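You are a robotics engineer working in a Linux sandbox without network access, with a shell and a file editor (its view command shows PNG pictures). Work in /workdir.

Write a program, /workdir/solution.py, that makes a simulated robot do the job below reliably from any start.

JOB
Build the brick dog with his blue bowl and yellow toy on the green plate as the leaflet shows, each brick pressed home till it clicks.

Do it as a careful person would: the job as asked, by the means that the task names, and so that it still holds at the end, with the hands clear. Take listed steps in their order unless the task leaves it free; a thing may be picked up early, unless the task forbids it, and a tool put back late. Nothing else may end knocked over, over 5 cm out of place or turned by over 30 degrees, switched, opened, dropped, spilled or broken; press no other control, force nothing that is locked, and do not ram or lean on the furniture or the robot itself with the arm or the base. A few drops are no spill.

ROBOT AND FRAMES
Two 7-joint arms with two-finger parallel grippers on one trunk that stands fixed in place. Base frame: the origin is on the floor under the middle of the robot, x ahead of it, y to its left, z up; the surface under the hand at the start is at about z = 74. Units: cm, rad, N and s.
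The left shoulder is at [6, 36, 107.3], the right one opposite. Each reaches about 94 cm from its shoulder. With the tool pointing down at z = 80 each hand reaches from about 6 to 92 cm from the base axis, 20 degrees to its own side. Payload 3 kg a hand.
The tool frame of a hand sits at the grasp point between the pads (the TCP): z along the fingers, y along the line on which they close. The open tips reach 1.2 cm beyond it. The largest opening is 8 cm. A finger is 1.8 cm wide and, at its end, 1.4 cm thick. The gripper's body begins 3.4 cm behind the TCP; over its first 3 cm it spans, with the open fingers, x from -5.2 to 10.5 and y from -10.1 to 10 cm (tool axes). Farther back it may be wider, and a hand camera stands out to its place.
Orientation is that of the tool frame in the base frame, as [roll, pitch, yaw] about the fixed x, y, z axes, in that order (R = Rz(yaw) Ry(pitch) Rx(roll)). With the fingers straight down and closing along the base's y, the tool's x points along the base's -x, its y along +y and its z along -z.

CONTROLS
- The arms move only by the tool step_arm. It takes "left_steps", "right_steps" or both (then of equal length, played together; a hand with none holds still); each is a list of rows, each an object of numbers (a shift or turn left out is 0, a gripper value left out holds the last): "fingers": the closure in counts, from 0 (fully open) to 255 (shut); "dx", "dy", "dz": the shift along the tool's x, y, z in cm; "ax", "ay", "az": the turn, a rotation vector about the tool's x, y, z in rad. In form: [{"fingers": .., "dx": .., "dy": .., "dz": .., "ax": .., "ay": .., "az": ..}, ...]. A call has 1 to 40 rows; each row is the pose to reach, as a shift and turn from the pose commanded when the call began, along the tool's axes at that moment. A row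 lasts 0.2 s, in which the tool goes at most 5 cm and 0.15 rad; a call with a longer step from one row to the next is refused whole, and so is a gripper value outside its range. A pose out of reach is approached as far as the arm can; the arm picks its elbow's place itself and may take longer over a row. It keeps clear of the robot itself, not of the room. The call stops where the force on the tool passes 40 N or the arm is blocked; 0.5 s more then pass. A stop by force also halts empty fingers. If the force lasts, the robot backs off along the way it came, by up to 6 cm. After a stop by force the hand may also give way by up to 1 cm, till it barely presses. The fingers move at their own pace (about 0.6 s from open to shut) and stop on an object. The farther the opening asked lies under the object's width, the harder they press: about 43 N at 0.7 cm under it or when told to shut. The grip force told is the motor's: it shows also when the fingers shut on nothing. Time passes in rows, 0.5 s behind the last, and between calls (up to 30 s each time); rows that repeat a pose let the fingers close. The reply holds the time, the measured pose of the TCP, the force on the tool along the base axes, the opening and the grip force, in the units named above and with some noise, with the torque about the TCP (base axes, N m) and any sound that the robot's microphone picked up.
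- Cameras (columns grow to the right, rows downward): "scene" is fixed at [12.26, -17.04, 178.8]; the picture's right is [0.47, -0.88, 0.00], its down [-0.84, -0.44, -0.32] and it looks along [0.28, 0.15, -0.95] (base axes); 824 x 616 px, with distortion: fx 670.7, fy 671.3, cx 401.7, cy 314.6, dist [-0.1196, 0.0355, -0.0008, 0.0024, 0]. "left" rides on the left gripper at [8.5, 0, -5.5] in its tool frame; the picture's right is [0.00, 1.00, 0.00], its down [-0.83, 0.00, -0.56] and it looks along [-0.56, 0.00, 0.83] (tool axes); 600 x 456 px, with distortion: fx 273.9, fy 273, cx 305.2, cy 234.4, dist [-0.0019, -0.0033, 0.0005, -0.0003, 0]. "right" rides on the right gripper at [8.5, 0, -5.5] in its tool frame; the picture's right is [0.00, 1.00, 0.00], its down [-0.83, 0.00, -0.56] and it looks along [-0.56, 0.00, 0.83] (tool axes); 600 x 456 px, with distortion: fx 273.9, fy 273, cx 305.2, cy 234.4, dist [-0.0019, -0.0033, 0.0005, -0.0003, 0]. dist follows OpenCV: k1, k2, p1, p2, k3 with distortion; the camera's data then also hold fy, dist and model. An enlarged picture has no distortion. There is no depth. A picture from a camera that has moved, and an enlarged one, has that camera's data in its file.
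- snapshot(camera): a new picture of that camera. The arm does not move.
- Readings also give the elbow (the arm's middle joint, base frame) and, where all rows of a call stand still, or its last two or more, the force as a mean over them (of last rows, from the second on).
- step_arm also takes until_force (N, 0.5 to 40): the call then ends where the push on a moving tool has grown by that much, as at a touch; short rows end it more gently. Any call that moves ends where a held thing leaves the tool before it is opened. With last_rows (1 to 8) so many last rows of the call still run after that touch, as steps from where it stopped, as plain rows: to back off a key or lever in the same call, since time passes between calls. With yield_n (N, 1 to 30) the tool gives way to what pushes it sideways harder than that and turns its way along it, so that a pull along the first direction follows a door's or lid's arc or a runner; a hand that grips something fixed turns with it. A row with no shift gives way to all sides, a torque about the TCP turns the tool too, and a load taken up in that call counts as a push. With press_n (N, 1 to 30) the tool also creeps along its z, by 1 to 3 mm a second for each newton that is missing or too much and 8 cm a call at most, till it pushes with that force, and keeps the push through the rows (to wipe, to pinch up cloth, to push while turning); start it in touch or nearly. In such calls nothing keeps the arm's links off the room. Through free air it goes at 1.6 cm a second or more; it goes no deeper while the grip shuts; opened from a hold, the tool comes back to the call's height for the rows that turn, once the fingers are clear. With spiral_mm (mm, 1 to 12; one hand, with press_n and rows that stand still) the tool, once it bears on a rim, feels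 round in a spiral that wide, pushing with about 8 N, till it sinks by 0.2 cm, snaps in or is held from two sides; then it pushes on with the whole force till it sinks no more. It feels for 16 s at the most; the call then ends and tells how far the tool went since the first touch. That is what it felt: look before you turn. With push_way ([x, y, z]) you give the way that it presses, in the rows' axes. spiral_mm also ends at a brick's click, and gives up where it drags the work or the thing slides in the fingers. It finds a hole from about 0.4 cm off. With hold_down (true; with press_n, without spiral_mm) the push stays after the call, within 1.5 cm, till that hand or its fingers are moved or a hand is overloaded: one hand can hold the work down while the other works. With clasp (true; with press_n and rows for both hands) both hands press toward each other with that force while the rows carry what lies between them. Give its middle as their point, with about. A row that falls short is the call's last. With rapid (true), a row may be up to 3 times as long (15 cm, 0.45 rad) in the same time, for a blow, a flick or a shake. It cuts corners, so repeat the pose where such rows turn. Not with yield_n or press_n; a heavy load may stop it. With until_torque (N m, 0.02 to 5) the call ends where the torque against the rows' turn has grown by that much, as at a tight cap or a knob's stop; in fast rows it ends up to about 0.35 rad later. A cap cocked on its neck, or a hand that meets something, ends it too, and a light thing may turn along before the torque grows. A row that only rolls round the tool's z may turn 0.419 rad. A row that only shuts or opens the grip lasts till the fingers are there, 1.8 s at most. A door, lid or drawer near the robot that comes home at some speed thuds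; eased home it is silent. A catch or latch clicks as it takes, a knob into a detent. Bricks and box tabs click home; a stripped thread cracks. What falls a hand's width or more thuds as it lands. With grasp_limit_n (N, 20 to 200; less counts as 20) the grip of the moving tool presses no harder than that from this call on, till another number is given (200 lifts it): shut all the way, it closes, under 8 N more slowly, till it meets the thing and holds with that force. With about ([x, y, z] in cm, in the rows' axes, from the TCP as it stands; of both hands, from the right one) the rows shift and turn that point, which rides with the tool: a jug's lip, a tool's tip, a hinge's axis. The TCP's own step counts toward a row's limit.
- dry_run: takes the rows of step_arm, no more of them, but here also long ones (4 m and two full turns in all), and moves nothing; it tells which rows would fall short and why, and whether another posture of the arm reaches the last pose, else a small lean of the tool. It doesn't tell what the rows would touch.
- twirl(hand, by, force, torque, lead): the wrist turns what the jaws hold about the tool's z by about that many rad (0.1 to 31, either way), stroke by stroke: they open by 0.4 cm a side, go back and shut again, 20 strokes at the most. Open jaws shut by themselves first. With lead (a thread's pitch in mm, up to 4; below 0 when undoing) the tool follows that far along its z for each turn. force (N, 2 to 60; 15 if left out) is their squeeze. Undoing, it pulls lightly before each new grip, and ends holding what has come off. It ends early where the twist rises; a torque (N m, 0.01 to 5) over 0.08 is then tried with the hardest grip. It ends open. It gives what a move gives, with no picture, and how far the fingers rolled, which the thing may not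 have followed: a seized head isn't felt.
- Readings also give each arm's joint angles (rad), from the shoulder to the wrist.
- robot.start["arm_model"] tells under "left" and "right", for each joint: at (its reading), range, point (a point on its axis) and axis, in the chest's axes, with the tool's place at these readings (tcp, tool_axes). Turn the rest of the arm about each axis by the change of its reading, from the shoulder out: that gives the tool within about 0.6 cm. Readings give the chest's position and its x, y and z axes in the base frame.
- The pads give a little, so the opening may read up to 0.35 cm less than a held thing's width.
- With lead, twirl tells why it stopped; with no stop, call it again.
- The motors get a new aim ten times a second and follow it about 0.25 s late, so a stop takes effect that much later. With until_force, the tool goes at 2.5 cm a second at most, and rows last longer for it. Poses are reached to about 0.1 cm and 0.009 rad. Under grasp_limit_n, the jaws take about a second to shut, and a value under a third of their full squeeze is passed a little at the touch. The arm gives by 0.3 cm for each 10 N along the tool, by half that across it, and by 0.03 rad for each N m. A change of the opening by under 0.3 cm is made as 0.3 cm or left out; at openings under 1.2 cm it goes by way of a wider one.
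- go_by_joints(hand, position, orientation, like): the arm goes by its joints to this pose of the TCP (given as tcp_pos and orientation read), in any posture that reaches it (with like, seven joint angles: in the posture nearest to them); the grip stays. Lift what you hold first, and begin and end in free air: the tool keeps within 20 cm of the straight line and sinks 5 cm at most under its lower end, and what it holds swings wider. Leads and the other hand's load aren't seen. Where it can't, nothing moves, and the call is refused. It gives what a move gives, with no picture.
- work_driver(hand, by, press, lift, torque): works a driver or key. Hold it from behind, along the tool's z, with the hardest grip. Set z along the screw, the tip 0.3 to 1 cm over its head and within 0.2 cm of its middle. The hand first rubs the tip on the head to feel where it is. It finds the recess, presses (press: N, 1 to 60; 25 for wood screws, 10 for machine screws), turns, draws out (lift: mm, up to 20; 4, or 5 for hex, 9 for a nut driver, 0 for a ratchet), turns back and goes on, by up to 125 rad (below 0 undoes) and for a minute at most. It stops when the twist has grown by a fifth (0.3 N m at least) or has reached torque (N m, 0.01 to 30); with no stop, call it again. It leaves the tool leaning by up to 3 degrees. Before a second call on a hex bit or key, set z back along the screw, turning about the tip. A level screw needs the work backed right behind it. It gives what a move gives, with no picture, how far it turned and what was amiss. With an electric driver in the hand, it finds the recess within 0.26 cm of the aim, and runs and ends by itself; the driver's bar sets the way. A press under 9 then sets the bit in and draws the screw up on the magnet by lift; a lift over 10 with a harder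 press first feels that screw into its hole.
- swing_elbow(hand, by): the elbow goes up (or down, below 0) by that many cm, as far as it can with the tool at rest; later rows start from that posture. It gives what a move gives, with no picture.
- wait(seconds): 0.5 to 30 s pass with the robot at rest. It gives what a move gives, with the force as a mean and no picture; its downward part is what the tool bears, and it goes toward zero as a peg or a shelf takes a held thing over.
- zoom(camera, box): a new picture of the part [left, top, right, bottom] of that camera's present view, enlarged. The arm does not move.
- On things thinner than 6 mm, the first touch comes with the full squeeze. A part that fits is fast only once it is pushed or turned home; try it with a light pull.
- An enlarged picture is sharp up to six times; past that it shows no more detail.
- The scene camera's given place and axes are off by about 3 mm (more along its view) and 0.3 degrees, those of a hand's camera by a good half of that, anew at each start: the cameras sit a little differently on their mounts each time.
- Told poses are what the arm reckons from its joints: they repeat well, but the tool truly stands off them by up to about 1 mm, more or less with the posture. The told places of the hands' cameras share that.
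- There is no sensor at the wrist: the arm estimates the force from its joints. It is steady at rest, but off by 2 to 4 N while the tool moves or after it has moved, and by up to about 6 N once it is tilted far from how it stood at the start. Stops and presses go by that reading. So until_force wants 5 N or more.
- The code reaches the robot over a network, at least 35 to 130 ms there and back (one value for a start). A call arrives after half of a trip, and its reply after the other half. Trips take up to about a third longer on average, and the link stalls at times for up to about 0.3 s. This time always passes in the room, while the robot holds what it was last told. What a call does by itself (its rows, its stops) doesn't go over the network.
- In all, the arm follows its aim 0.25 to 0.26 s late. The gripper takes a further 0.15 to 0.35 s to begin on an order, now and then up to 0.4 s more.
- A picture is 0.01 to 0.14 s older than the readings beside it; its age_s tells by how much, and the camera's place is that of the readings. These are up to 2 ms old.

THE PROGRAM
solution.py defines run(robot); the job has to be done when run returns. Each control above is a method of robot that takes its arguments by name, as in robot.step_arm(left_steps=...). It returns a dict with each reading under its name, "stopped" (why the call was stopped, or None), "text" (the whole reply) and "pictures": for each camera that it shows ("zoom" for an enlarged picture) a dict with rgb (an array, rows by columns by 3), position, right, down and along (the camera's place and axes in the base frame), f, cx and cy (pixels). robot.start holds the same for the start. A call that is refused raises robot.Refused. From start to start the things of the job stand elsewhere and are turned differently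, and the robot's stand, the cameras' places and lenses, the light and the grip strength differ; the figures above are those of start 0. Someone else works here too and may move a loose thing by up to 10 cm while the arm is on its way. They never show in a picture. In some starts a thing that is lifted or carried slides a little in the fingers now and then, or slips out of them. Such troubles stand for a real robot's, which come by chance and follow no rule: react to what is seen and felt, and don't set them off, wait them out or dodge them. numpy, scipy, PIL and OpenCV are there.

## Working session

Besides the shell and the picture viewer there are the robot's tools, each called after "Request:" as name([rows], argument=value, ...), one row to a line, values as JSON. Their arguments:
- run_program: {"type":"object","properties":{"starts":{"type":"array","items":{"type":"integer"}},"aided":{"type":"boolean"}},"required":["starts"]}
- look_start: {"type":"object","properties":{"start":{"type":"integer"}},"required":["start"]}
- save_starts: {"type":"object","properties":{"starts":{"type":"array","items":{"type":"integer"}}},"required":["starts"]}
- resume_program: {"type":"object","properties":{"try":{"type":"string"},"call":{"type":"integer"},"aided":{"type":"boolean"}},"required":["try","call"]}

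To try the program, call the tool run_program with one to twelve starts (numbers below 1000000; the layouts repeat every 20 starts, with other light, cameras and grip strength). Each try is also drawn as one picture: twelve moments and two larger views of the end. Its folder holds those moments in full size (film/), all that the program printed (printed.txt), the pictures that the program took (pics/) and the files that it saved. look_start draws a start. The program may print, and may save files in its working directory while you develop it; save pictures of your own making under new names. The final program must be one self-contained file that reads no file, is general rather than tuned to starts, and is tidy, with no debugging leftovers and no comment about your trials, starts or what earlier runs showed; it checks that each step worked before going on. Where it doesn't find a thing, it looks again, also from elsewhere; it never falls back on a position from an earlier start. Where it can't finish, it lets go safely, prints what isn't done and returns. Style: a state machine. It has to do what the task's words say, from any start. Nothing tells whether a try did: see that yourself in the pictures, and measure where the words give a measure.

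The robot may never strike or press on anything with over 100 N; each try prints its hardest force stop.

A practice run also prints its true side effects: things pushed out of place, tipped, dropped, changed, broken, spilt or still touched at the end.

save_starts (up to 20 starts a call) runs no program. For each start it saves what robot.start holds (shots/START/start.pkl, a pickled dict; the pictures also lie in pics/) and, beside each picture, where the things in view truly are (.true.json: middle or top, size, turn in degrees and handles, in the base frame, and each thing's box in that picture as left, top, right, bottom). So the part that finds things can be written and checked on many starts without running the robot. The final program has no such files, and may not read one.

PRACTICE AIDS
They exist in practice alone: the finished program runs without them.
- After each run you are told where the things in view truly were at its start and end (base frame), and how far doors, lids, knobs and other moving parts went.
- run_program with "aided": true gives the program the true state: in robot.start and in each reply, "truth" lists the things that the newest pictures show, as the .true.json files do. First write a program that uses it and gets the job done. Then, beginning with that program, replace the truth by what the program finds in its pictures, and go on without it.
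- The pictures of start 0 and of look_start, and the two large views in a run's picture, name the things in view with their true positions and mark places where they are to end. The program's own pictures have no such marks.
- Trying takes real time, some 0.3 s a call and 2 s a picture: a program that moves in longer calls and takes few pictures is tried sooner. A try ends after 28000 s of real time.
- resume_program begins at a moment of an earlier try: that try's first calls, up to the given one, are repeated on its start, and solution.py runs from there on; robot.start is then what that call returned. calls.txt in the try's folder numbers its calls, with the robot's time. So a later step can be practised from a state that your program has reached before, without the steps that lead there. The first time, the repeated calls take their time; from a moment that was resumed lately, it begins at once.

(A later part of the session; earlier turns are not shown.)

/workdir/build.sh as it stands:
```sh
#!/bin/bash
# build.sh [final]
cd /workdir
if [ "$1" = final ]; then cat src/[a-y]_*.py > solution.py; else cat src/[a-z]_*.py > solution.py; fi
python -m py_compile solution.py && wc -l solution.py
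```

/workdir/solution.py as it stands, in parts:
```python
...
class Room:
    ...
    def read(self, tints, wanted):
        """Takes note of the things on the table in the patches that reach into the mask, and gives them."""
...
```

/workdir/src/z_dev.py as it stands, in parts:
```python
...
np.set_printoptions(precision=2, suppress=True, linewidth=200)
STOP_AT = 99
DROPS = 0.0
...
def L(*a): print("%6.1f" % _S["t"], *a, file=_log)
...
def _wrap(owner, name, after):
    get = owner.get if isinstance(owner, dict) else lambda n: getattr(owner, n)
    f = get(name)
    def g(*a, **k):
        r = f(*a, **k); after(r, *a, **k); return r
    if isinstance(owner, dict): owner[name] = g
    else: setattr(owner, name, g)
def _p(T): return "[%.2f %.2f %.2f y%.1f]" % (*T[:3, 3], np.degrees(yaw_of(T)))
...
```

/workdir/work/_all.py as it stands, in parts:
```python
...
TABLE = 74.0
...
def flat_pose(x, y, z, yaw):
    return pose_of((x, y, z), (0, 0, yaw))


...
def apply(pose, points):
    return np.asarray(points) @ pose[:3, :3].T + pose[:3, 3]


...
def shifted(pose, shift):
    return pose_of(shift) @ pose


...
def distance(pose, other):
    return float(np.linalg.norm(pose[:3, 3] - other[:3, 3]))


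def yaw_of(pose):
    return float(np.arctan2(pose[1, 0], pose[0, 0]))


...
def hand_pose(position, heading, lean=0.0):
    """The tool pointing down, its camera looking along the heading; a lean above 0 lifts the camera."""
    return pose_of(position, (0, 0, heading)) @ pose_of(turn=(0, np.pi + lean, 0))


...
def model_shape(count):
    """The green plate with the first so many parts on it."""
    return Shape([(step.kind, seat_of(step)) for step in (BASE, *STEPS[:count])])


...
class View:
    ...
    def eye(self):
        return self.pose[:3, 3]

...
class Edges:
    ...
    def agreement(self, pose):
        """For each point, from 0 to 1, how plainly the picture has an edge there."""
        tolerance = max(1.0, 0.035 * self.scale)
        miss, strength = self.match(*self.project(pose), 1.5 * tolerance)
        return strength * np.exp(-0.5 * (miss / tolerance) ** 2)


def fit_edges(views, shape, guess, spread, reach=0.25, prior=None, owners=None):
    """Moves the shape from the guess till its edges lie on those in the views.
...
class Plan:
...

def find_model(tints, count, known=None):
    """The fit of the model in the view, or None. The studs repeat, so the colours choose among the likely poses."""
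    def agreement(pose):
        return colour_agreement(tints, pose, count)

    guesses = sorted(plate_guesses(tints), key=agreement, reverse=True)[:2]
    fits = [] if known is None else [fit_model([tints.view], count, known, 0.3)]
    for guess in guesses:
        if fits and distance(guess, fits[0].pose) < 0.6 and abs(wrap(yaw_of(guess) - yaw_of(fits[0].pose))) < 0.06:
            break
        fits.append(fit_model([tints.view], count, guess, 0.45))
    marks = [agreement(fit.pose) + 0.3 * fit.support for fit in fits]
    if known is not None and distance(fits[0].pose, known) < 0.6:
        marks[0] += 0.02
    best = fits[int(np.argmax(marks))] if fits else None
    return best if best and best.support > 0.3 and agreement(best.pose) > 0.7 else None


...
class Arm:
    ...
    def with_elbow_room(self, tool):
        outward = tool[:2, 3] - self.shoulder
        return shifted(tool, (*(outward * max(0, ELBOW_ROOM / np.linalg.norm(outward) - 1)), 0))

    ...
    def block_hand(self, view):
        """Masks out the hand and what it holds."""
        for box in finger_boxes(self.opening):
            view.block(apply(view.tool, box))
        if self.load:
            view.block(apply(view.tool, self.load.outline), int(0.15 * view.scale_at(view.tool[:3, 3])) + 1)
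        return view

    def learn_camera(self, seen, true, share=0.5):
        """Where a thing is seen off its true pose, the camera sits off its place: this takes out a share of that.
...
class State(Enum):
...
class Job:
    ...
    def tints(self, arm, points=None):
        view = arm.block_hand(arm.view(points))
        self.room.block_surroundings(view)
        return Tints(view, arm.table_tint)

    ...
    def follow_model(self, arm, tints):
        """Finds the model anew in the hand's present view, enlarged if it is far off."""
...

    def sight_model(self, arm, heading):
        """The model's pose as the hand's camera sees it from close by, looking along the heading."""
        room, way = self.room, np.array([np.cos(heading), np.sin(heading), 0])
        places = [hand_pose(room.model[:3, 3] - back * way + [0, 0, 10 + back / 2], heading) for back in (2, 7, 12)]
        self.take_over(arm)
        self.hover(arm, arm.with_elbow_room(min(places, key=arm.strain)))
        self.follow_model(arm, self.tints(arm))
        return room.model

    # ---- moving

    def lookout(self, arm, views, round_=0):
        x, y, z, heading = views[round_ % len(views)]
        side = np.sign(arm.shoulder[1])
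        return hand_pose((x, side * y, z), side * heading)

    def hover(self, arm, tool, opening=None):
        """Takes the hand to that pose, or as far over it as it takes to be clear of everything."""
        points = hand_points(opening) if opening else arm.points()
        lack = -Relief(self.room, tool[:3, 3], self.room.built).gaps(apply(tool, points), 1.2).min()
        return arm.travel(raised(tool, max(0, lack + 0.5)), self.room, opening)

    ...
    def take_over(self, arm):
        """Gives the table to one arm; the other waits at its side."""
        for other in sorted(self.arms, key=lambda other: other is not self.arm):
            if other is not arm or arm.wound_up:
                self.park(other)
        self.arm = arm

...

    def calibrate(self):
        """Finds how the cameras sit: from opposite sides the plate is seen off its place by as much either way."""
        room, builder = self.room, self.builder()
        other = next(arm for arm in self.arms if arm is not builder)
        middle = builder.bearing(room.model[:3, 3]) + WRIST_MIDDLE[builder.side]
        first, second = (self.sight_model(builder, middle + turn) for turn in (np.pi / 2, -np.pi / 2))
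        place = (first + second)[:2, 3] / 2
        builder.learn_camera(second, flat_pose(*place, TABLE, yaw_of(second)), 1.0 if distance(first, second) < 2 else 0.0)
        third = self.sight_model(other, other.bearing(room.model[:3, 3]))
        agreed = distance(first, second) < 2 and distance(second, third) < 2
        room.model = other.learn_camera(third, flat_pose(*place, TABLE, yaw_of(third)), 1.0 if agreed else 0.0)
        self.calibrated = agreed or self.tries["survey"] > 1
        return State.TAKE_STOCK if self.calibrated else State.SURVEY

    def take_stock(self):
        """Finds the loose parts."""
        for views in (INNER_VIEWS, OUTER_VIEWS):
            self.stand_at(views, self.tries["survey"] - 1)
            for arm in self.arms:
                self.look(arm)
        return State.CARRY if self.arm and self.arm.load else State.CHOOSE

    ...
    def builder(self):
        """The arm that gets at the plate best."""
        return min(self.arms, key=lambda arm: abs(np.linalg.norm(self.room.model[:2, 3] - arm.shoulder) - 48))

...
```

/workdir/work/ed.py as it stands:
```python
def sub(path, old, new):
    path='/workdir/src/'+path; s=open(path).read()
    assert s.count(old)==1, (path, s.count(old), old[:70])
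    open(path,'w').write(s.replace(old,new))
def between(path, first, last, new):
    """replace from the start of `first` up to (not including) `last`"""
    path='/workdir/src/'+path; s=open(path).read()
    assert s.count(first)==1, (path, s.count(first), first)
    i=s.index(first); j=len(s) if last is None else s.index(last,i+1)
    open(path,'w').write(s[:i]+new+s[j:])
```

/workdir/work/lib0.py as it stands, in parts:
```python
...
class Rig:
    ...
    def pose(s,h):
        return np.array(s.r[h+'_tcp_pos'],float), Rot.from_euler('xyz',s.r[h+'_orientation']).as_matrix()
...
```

View /workdir/work/m0.png

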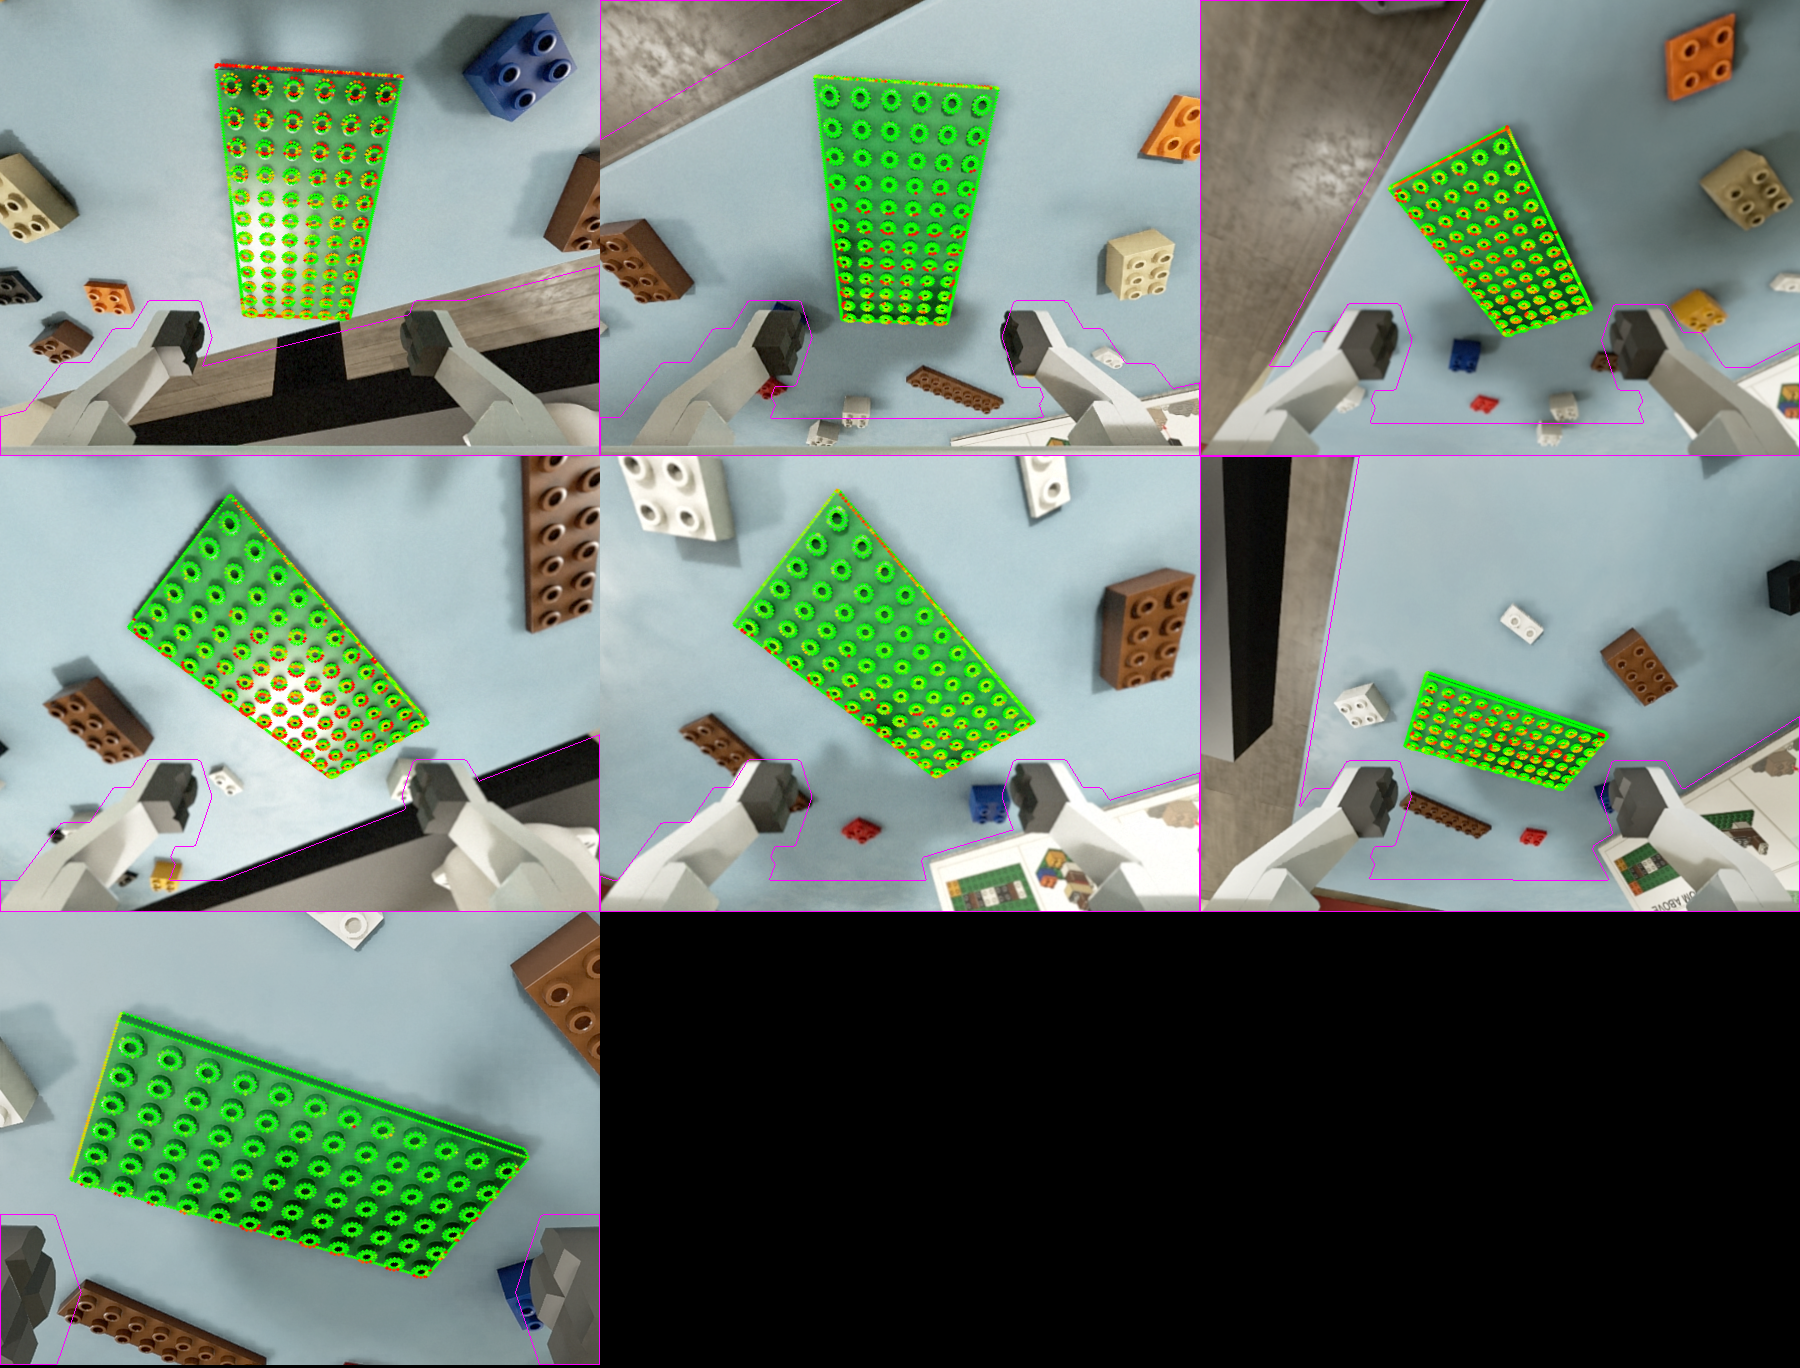

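```bash
cd /workdir && for d in runs/030_start*; do echo -n "$(basename $d) n=$(grep -c 'found (' $d/log.txt) none=$(grep -c 'found None' $d/log.txt) lowest: "; grep -o "agree [0-9.]*" $d/log.txt | awk '{print $2}' | sort -n | head -6 | tr '\n' ' '; echo -n " mount: "; grep mount $d/log.txt | tail -1 | cut -c12-70; done
```

```text
030_start25 n=13 none=0 lowest: 0.97 0.97 0.97 0.97 0.98 0.98  mount: mount [ 8.49 -0.2  -5.53] [-468. -465. 1520.]
030_start26 n=43 none=0 lowest: 0.88 0.91 0.91 0.91 0.91 0.91  mount: mount [ 8.64 -0.38 -5.55] [-469. -468. 1520.]
030_start28 n=43 none=0 lowest: 0.84 0.89 0.89 0.90 0.90 0.90  mount: mount [ 8.6   0.18 -5.39] [-471. -467. 1519.]
030_start29 n=43 none=0 lowest: 0.79 0.80 0.81 0.82 0.83 0.84  mount: mount [ 8.47 -0.14 -5.67] [-468. -464. 1520.]
030_start30 n=46 none=0 lowest: 0.88 0.88 0.91 0.91 0.94 0.94  mount: mount [ 8.54  0.27 -5.72] [-474. -470. 1520.]
030_start31 n=37 none=0 lowest: 0.89 0.89 0.89 0.90 0.90 0.90  mount: mount [ 8.56  0.04 -5.43] [-471. -467. 1522.]
030_start33 n=22 none=6 lowest: 0.93 0.94 0.95 0.95 0.97 0.97  mount: mount [ 8.5   0.07 -5.47] [-468. -470. 1521.]
030_start34 n=39 none=0 lowest: 0.89 0.91 0.91 0.91 0.92 0.92  mount: mount [ 8.56  0.16 -5.43] [-467. -468. 1520.]
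030_start35 n=44 none=0 lowest: 0.71 0.90 0.91 0.91 0.92 0.92  mount: mount [ 8.57 -0.01 -5.58] [-474. -468. 1521.]
030_start36 n=16 none=5 lowest: 0.89 0.90 0.90 0.91 0.93 0.94  mount: mount [ 8.46  0.12 -5.92] [-468. -468. 1519.]
030_start38 n=39 none=0 lowest: 0.89 0.90 0.90 0.90 0.90 0.90  mount: mount [ 8.5   0.06 -5.59] [-467. -469. 1521.]
030_start39 n=39 none=0 lowest: 0.88 0.89 0.89 0.90 0.90 0.91  mount: mount [ 8.49 -0.02 -5.52] [-471. -468. 1519.]
```

```bash
cd /workdir && grep -B6 -A4 "agree 0.71" runs/030_start35/log.txt | cut -c1-150; cat work/ed.py; cat > work/e8.py <<'E'
from ed import *
sub('e_model', '''def find_model(tints, count, known=None):''', '''def fit_freely(view, count, guess):
    """Fits the model at whatever height it is seen, since the camera may sit nearer or farther than it is said to."""
    ray = (guess[:3, 3] - view.eye) / (guess[2, 3] - view.eye[2])
    return max((fit_edges([view], model_shape(count), shifted(guess, rise * ray), (1, 1, 0.5, 0.005, 0.005, 0.2), reach)
                for rise in np.linspace(-0.9, 0.9, 13) for reach in (0.12, 0.3)), key=lambda fit: fit.support)


def find_model(tints, count, known=None):''')
sub('e_model', '''    return best if best and best.support > 0.3 and agreement(best.pose) > 0.7 else None''',
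'''    return best if best and best.support > 0.3 and agreement(best.pose) + 0.5 * best.support > 0.9 else None''')
between('i_job', '    def sight_model(self, arm, heading):', '    # ---- moving', '''    def sight_model(self, arm, heading):
        """The model's fit as the hand's camera sees it from close by, looking along the heading."""
        room, way = self.room, np.array([np.cos(heading), np.sin(heading), 0])
        inward = np.r_[arm.shoulder - room.model[:2, 3], 0]
        inward *= max(0, 1 - 68 / np.linalg.norm(inward))
        self.hover(arm, arm.with_elbow_room(hand_pose(room.model[:3, 3] + inward - 2 * way + [0, 0, 11], heading)))
        self.follow_model(arm, self.tints(arm))
        view = arm.block_hand(arm.view(apply(room.model, model_shape(room.built).outline * 1.1)))
        return fit_freely(view, room.built, room.model)

''')
between('i_job', '    def calibrate(self):', '    def take_stock(self):', '''    def calibrate(self):
        """Finds how the cameras sit: from opposite sides the plate is seen off its place by as much either way."""
        room = self.room
        for arm in sorted(self.arms, key=lambda arm: arm is self.builder()):
            self.take_over(arm)
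            bearing = arm.bearing(room.model[:3, 3])
            first, second = (self.sight_model(arm, bearing + turn) for turn in (np.pi / 2, -np.pi / 2))
            if distance(first.pose, second.pose) < 1.5 and abs(first.pose[2, 3] - second.pose[2, 3]) < 0.3:
                true = flat_pose(*(first.pose + second.pose)[:2, 3] / 2, TABLE, yaw_of(second.pose))
                room.model = arm.learn_camera(second.pose, true, 1.0)
        self.calibrated = True
        return State.TAKE_STOCK

''')
E
cd work && python e8.py && cd .. && ./build.sh
```

```text
 395.1 APPROACH 11 brown 1x2 brick
 398.8     r 13 rows -> [35.93 -2.69 82.86] h166 err mm[-0.1  0.2  0.1] mrad[-2  0  1] F [0.8, -0.1, -1.5] o 4.75 j-0.2/0.1/-2.1    
 398.8     pic v130_11_APPROACH
 398.8     model [40.66 -17.90 74.01 y80.6] mm[ 0.7 -1.2  0.2] mrad[1 1 2] sup 0.74
 398.8     model [37.69 -15.29 73.97 y50.3] mm[-0.4 -1.1 -0.3] mrad[ 0  0 11] sup 0.15
 398.8     model [37.70 -15.27 73.98 y-130.1] mm[ 0.1  1.1 -0.2] mrad[0 0 5] sup 0.14
 398.8     found ('[40.66 -17.90 74.01 y80.6]', 'agree 0.71 area 74')
 398.8     pic v131_11_APPROACH_z
 398.8     + brown 1x2 brick [36.24 -2.73 73.97 y165.7] 0.86  
 398.8 GRASP 11 brown 1x2 brick
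 401.6     r 3 rows -> [36.24 -2.73 78.86] h166 err mm[-0.1  0.1  0.5] mrad[-2 -2 -4] F [-0.5, -1.7, -0.8] o 4.75 j-0.1/0.1/-2.2    
def sub(path, old, new):
    path='/workdir/src/'+path; s=open(path).read()
    assert s.count(old)==1, (path, s.count(old), old[:70])
    open(path,'w').write(s.replace(old,new))
def between(path, first, last, new):
    """replace from the start of `first` up to (not including) `last`"""
    path='/workdir/src/'+path; s=open(path).read()
    assert s.count(first)==1, (path, s.count(first), first)
    i=s.index(first); j=len(s) if last is None else s.index(last,i+1)
    open(path,'w').write(s[:i]+new+s[j:])Traceback (most recent call last):
  File "/workdir/work/e8.py", line 2, in <module>
    sub('e_model', '''def find_model(tints, count, known=None):''', '''def fit_freely(view, count, guess):
    ~~~^^^^^^^^^^^^^^^^^^^^^^^^^^^^^^^^^^^^^^^^^^^^^^^^^^^^^^^^^^^^^^^^^^^^^^^^^^^^^^^^^^^^^^^^^^^^^^^^^^^
        """Fits the model at whatever height it is seen, since the camera may sit nearer or farther than it is said to."""
        ^^^^^^^^^^^^^^^^^^^^^^^^^^^^^^^^^^^^^^^^^^^^^^^^^^^^^^^^^^^^^^^^^^^^^^^^^^^^^^^^^^^^^^^^^^^^^^^^^^^^^^^^^^^^^^^^^^
    ...<4 lines>...
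    
    
    def find_model(tints, count, known=None):''')
    ^^^^^^^^^^^^^^^^^^^^^^^^^^^^^^^^^^^^^^^^^^^^^
  File "/workdir/work/ed.py", line 2, in sub
    path='/workdir/src/'+path; s=open(path).read()
                                 ~~~~^^^^^^
FileNotFoundError: [Errno 2] No such file or directory: '/workdir/src/e_model'
```

```bash
cd /workdir/work && sed -i "s/sub('e_model'/sub('e_model.py'/; s/between('i_job'/between('i_job.py'/" e8.py && python - <<'E'
s=open('e8.py').read()
s=s.replace('''        room = self.room
        for arm in sorted(self.arms, key=lambda arm: arm is self.builder()):''','''        room = self.room
        self.tries["calibrate"] += 1
        self.calibrated = self.tries["calibrate"] > 1
        for arm in sorted(self.arms, key=lambda arm: arm is self.builder()):''')
s+='''
sub('z_dev.py', """_wrap(globals(), "has_risen",""", """_wrap(globals(), "fit_freely", lambda r, *a: L("    freely", _p(r.pose), "sup %.2f" % r.support))
_wrap(globals(), "has_risen",""")
'''
open('e8.py','w').write(s)
E
python e8.py && cd .. && ./build.sh && sed -i 's/^STOP_AT = 99/STOP_AT = 1/' solution.py
```

```text
2350 solution.py
```

Request:
run_program(starts=[36,31])

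```text
start 36: the program ran to its end; ended at 114 s after 78 calls; force stops 0; side effects: none; picture: runs/032_start36/film.png
truly, at the start (base frame, cm): green base plate middle [49.5, -18.6, 74.5], turned -25.0 degrees; white two-by-two brick middle [71.7, -33.6, 75.2], turned 149.0 degrees; white two-by-two brick middle [76.1, -41.1, 75.2], turned -148.0 degrees; blue two-by-two brick middle [54.5, -32.3, 75.2], turned -153.0 degrees; yellow two-by-two brick middle [68.0, -11.8, 75.2], turned 3.0 degrees; brown two-by-eight building plate middle [73.0, -21.0, 74.5], turned -148.0 degrees; orange two-by-two building plate middle [49.1, -0.5, 74.5], turned 150.0 degrees; brown two-by-four brick middle [44.4, -37.3, 75.2], turned 166.0 degrees; white two-by-two brick middle [47.3, -49.9, 75.2], turned 76.0 degrees; brown two-by-two brick middle [47.2, 30.7, 75.2], turned 85.0 degrees; black two-by-two building plate middle [53.2, 6.4, 74.5], turned -16.0 degrees; red two-by-two building plate middle [63.7, -41.2, 74.5], turned 11.0 degrees; brown one-by-two brick middle [55.7, 11.2, 75.2], turned -13.0 degrees; beige two-by-three brick middle [58.7, -2.9, 75.2], turned -1.0 degrees; white one-by-two building plate middle [72.3, -4.3, 74.5], turned 33.0 degrees; black one-by-two building plate middle [70.0, 15.1, 74.5], turned 28.0 degrees
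truly, at the end (base frame, cm): green base plate middle [49.4, -18.6, 74.5], turned -25.0 degrees; white two-by-two brick middle [55.2, -21.3, 75.8], turned 65.0 degrees; white two-by-two brick middle [76.1, -41.1, 75.2], turned -148.0 degrees; blue two-by-two brick middle [54.5, -32.3, 75.2], turned -153.0 degrees; yellow two-by-two brick middle [68.0, -11.8, 75.2], turned 3.0 degrees; brown two-by-eight building plate middle [73.0, -21.0, 74.5], turned -148.0 degrees; orange two-by-two building plate middle [49.1, -0.5, 74.5], turned 150.0 degrees; brown two-by-four brick middle [44.4, -37.3, 75.2], turned 166.0 degrees; white two-by-two brick middle [47.3, -49.9, 75.2], turned 76.0 degrees; brown two-by-two brick middle [47.2, 30.7, 75.2], turned 85.0 degrees; black two-by-two building plate middle [53.2, 6.4, 74.5], turned -16.0 degrees; red two-by-two building plate middle [63.7, -41.2, 74.5], turned 11.0 degrees; brown one-by-two brick middle [55.7, 11.2, 75.2], turned -13.0 degrees; beige two-by-three brick middle [58.7, -2.9, 75.2], turned -1.0 degrees; white one-by-two building plate middle [72.3, -4.3, 74.5], turned 33.0 degrees; black one-by-two building plate middle [70.0, 15.1, 74.5], turned 28.0 degrees

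start 31: the program ran to its end; ended at 110 s after 78 calls; force stops 0; side effects: none; picture: runs/032_start31/film.png
truly, at the start (base frame, cm): green base plate middle [41.9, -31.3, 74.5], turned -175.0 degrees; white two-by-two brick middle [51.0, -1.4, 75.2], turned -18.0 degrees; white two-by-two brick middle [27.8, -33.1, 75.2], turned -45.0 degrees; blue two-by-two brick middle [57.7, -33.1, 75.2], turned -35.0 degrees; yellow two-by-two brick middle [28.9, -0.4, 75.2], turned -51.0 degrees; brown two-by-eight building plate middle [41.8, -47.7, 74.5], turned 169.0 degrees; orange two-by-two building plate middle [35.7, 30.3, 74.5], turned -38.0 degrees; brown two-by-four brick middle [47.7, -18.0, 75.2], turned 162.0 degrees; white two-by-two brick middle [40.6, -3.3, 75.2], turned -120.0 degrees; brown two-by-two brick middle [58.4, -0.7, 75.2], turned -92.0 degrees; black two-by-two building plate middle [31.6, 6.1, 74.5], turned -171.0 degrees; red two-by-two building plate middle [54.8, -46.7, 74.5], turned -169.0 degrees; brown one-by-two brick middle [36.5, 16.7, 75.2], turned 96.0 degrees; beige two-by-three brick middle [46.3, 14.9, 75.2], turned -52.0 degrees; white one-by-two building plate middle [37.1, -19.5, 74.5], turned 169.0 degrees; black one-by-two building plate middle [41.0, 2.7, 74.5], turned 141.0 degrees
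truly, at the end (base frame, cm): green base plate middle [41.9, -31.4, 74.5], turned -175.0 degrees; white two-by-two brick middle [51.0, -1.4, 75.2], turned -18.0 degrees; white two-by-two brick middle [27.8, -33.1, 75.2], turned -45.0 degrees; blue two-by-two brick middle [57.7, -33.1, 75.2], turned -35.0 degrees; yellow two-by-two brick middle [28.9, -0.4, 75.2], turned -51.0 degrees; brown two-by-eight building plate middle [41.8, -47.7, 74.5], turned 169.0 degrees; orange two-by-two building plate middle [35.7, 30.3, 74.5], turned -38.0 degrees; brown two-by-four brick middle [47.7, -18.0, 75.2], turned 162.0 degrees; white two-by-two brick middle [35.5, -31.9, 75.8], turned -175.0 degrees; brown two-by-two brick middle [58.4, -0.7, 75.2], turned -92.0 degrees; black two-by-two building plate middle [31.6, 6.1, 74.5], turned -171.0 degrees; red two-by-two building plate middle [54.8, -46.7, 74.5], turned -169.0 degrees; brown one-by-two brick middle [36.5, 16.7, 75.2], turned 96.0 degrees; beige two-by-three brick middle [46.3, 14.9, 75.2], turned -52.0 degrees; white one-by-two building plate middle [37.1, -19.5, 74.5], turned 169.0 degrees; black one-by-two building plate middle [41.0, 2.7, 74.5], turned 141.0 degrees
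```

```bash
cd /workdir && for s in 36 31; do grep -E "mount|freely|found|load mm|^ *[0-9.]+ [A-Z_]+ |model \[" runs/032_start$s/log.txt | cut -c1-150 | tail -n +5; echo; done
```

```text
  12.2 CALIBRATE 0 white 2x2 brick
  19.6     model [49.31 -18.87 73.97 y-25.4] mm[ 6.5 -5.9  0.2] mrad[0 0 7] sup 0.76
  19.6     model [49.32 -18.87 73.97 y154.6] mm[ 0.7 -0.4 -0.3] mrad[ 0  0 -6] sup 0.75
  19.6     found ('[49.31 -18.87 73.97 y-25.4]', 'agree 0.99')
  19.6     freely [49.31 -18.86 73.98 y-25.2] sup 0.85
  27.8     model [49.65 -18.30 73.95 y-25.3] mm[ 0.6  6.7 -0.2] mrad[ 2 -1  1] sup 0.74
  27.8     model [49.65 -18.30 73.95 y154.7] mm[ 0.1  1.  -0.5] mrad[-2  1 -1] sup 0.74
  27.8     found ('[49.65 -18.30 73.95 y-25.3]', 'agree 0.98')
  27.8     freely [49.64 -18.30 73.99 y-25.3] sup 0.87
  27.8     mount [ 8.33  0.09 -5.4 ] [-469. -471. 1517.]
  39.6     model [49.62 -18.45 73.80 y-25.3] mm[ 0.8  1.8 -2. ] mrad[0 0 0] sup 0.61
  39.6     model [49.62 -18.45 73.82 y154.7] mm[-0.8 -0.2 -1.8] mrad[1 1 2] sup 0.62
  39.6     found ('[49.62 -18.45 73.80 y-25.3]', 'agree 0.85')
  39.6     freely [49.40 -18.06 73.44 y-25.4] sup 0.84
  48.0     model [49.32 -18.88 73.88 y-25.7] mm[-0.9 -5.2  0.8] mrad[ 1  0 -6] sup 0.59
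  48.0     model [49.42 -19.13 73.55 y154.5] mm[-1.5  2.5 -4.5] mrad[-1 -1  2] sup 0.84
  48.0     found ('[49.42 -19.13 73.55 y154.5]', 'agree 0.98')
  48.0     freely [49.42 -19.16 73.49 y154.5] sup 0.92
  48.0     mount [ 8.98  0.12 -5.97] [-469. -468. 1519.]
  48.0 TAKE_STOCK 0 white 2x2 brick
  74.6 CHOOSE 0 white 2x2 brick
  74.6 APPROACH 0 white 2x2 brick
  78.9 GRASP 0 white 2x2 brick
  92.6     load mm[-0.  0.  0.] mrad[ 1  0 -1] sup 0.92 in hand [0.   0.   1.86]
  92.6     mount [ 8.98  0.12 -5.97] [-469. -468. 1519.]
  92.6 CARRY 0 white 2x2 brick
  99.7     model [49.44 -18.62 74.00 y154.6] mm[-0.3  0.  -0. ] mrad[ 0 -1  2] sup 0.95
  99.7     found ('[49.44 -18.62 74.00 y154.6]', 'agree 0.99')
  99.7     mount [ 8.99  0.12 -5.97] [-469. -468. 1519.]
  99.7 ALIGN 0 white 2x2 brick
  99.7     load mm[-0.  -0.   0.1] mrad[ 1 -1 -1] sup 0.88 in hand [0.01 0.   1.84]
  99.7     mount [ 8.99  0.12 -5.97] [-469. -468. 1519.]
 103.2     load mm[-0.  0.  0.] mrad[0 0 0] sup 0.89 in hand [0.01 0.   1.84]
 103.2     mount [ 8.99  0.12 -5.97] [-469. -468. 1519.]
 103.2     model [49.44 -18.58 74.06 y154.7] mm[ 0.1 -0.4  0.6] mrad[0 1 1] sup 0.93
 103.2 PRESS 0 white 2x2 brick
 113.8 VERIFY 0 white 2x2 brick
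 113.8     model [49.34 -18.60 74.01 y154.9] mm[ 0.8  0.6 -0.4] mrad[ 1 -1  4] sup 0.88
 113.8 PRINT 1 of 17: the white 2x2 brick is home.
 113.8     model [49.34 -18.60 74.01 y154.9] mm[ 0.8  0.6 -0.4] mrad[1 0 4] sup 0.94
 113.8     found ('[49.34 -18.60 74.01 y154.9]', 'agree 0.99')

  11.8 CALIBRATE 0 white 2x2 brick
  19.1     model [41.52 -31.67 74.00 y-175.2] mm[ 0.1 -0.4 -0.1] mrad[ 1 -1 -2] sup 0.86
  19.1     model [41.52 -31.67 74.00 y4.8] mm[-0.3 -0.6 -0. ] mrad[-1  1 -2] sup 0.86
  19.1     found ('[41.52 -31.67 74.00 y-175.2]', 'agree 0.99')
  19.1     freely [41.51 -31.68 73.96 y-175.2] sup 0.93
  27.1     model [41.96 -31.18 73.99 y-175.2] mm[-4.9 -4.5 -0.1] mrad[-1  4  0] sup 0.83
  27.1     model [41.96 -31.18 73.99 y4.8] mm[-0.2 -1.6 -0.1] mrad[ 1 -3 14] sup 0.82
  27.1     found ('[41.96 -31.18 73.99 y-175.2]', 'agree 0.96')
  27.1     freely [41.96 -31.17 73.99 y-175.2] sup 0.88
  27.1     mount [ 8.36  0.13 -5.37] [-471. -473. 1521.]
  44.3     model [42.14 -31.72 73.97 y-174.8] mm[-3.8  3.3 -0.3] mrad[2 1 6] sup 0.71
  44.3     model [42.13 -31.73 73.97 y5.3] mm[-0.7  0.9 -0.3] mrad[-2 -1 -4] sup 0.72
  44.3     found ('[42.14 -31.72 73.97 y-174.8]', 'agree 0.87')
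  44.3     freely [42.13 -31.72 73.99 y-174.7] sup 0.84
  52.8     model [41.72 -30.95 73.96 y-174.8] mm[ 3.5 -8.  -0.1] mrad[-2 -1 -1] sup 0.78
  52.8     model [41.72 -30.95 73.96 y5.2] mm[-0.3 -0.7 -0.4] mrad[1 0 1] sup 0.79
  52.8     found ('[41.72 -30.95 73.96 y5.2]', 'agree 0.98')
  52.8     freely [41.74 -30.97 73.98 y5.1] sup 0.90
  52.8     mount [ 8.17  0.12 -5.4 ] [-467. -470. 1521.]
  52.8 TAKE_STOCK 0 white 2x2 brick
  79.2 CHOOSE 0 white 2x2 brick
  79.2 APPROACH 0 white 2x2 brick
  83.3 GRASP 0 white 2x2 brick
  90.8     load mm[0.4 0.6 0.8] mrad[-1  1  0] sup 0.91 in hand [-0.04  0.06  1.78]
  90.8     mount [ 8.17  0.09 -5.4 ] [-467. -470. 1521.]
  90.8 CARRY 0 white 2x2 brick
  94.3     model [41.93 -31.39 73.97 y5.1] mm[-0.  -0.4 -0.3] mrad[-1  0 -1] sup 0.86
  94.3     found ('[41.93 -31.39 73.97 y5.1]', 'agree 0.99')
  94.3     mount [ 8.17  0.09 -5.41] [-468. -470. 1521.]
  94.3 ALIGN 0 white 2x2 brick
  94.3     load mm[-0.2 -0.   0.1] mrad[-1  1  1] sup 0.81 in hand [-0.02  0.02  1.76]
  94.3     mount [ 8.17  0.08 -5.41] [-468. -470. 1521.]
  98.4     load mm[-0.1 -0.   0.2] mrad[-1 -1  0] sup 0.83 in hand [-0.01  0.01  1.74]
  98.4     mount [ 8.17  0.07 -5.41] [-468. -470. 1521.]
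  98.4     model [41.92 -31.37 74.03 y5.1] mm[-0.1  0.1  0.4] mrad[-3 -3  1] sup 0.88
  98.4 PRESS 0 white 2x2 brick
 110.3 VERIFY 0 white 2x2 brick
 110.3     model [41.97 -31.44 73.95 y4.8] mm[ 0.4 -0.8 -0.8] mrad[ 2  4 -5] sup 0.70
 110.3 PRINT 1 of 17: the white 2x2 brick is home.
 110.3     model [41.96 -31.45 73.96 y4.9] mm[ 0.4 -0.8 -0.7] mrad[ 2  4 -5] sup 0.75
 110.3     found ('[41.96 -31.45 73.96 y4.9]', 'agree 0.99')
```

```bash
cd /workdir && ./build.sh && cp -r src work/src_033
```

```text
2350 solution.py
```

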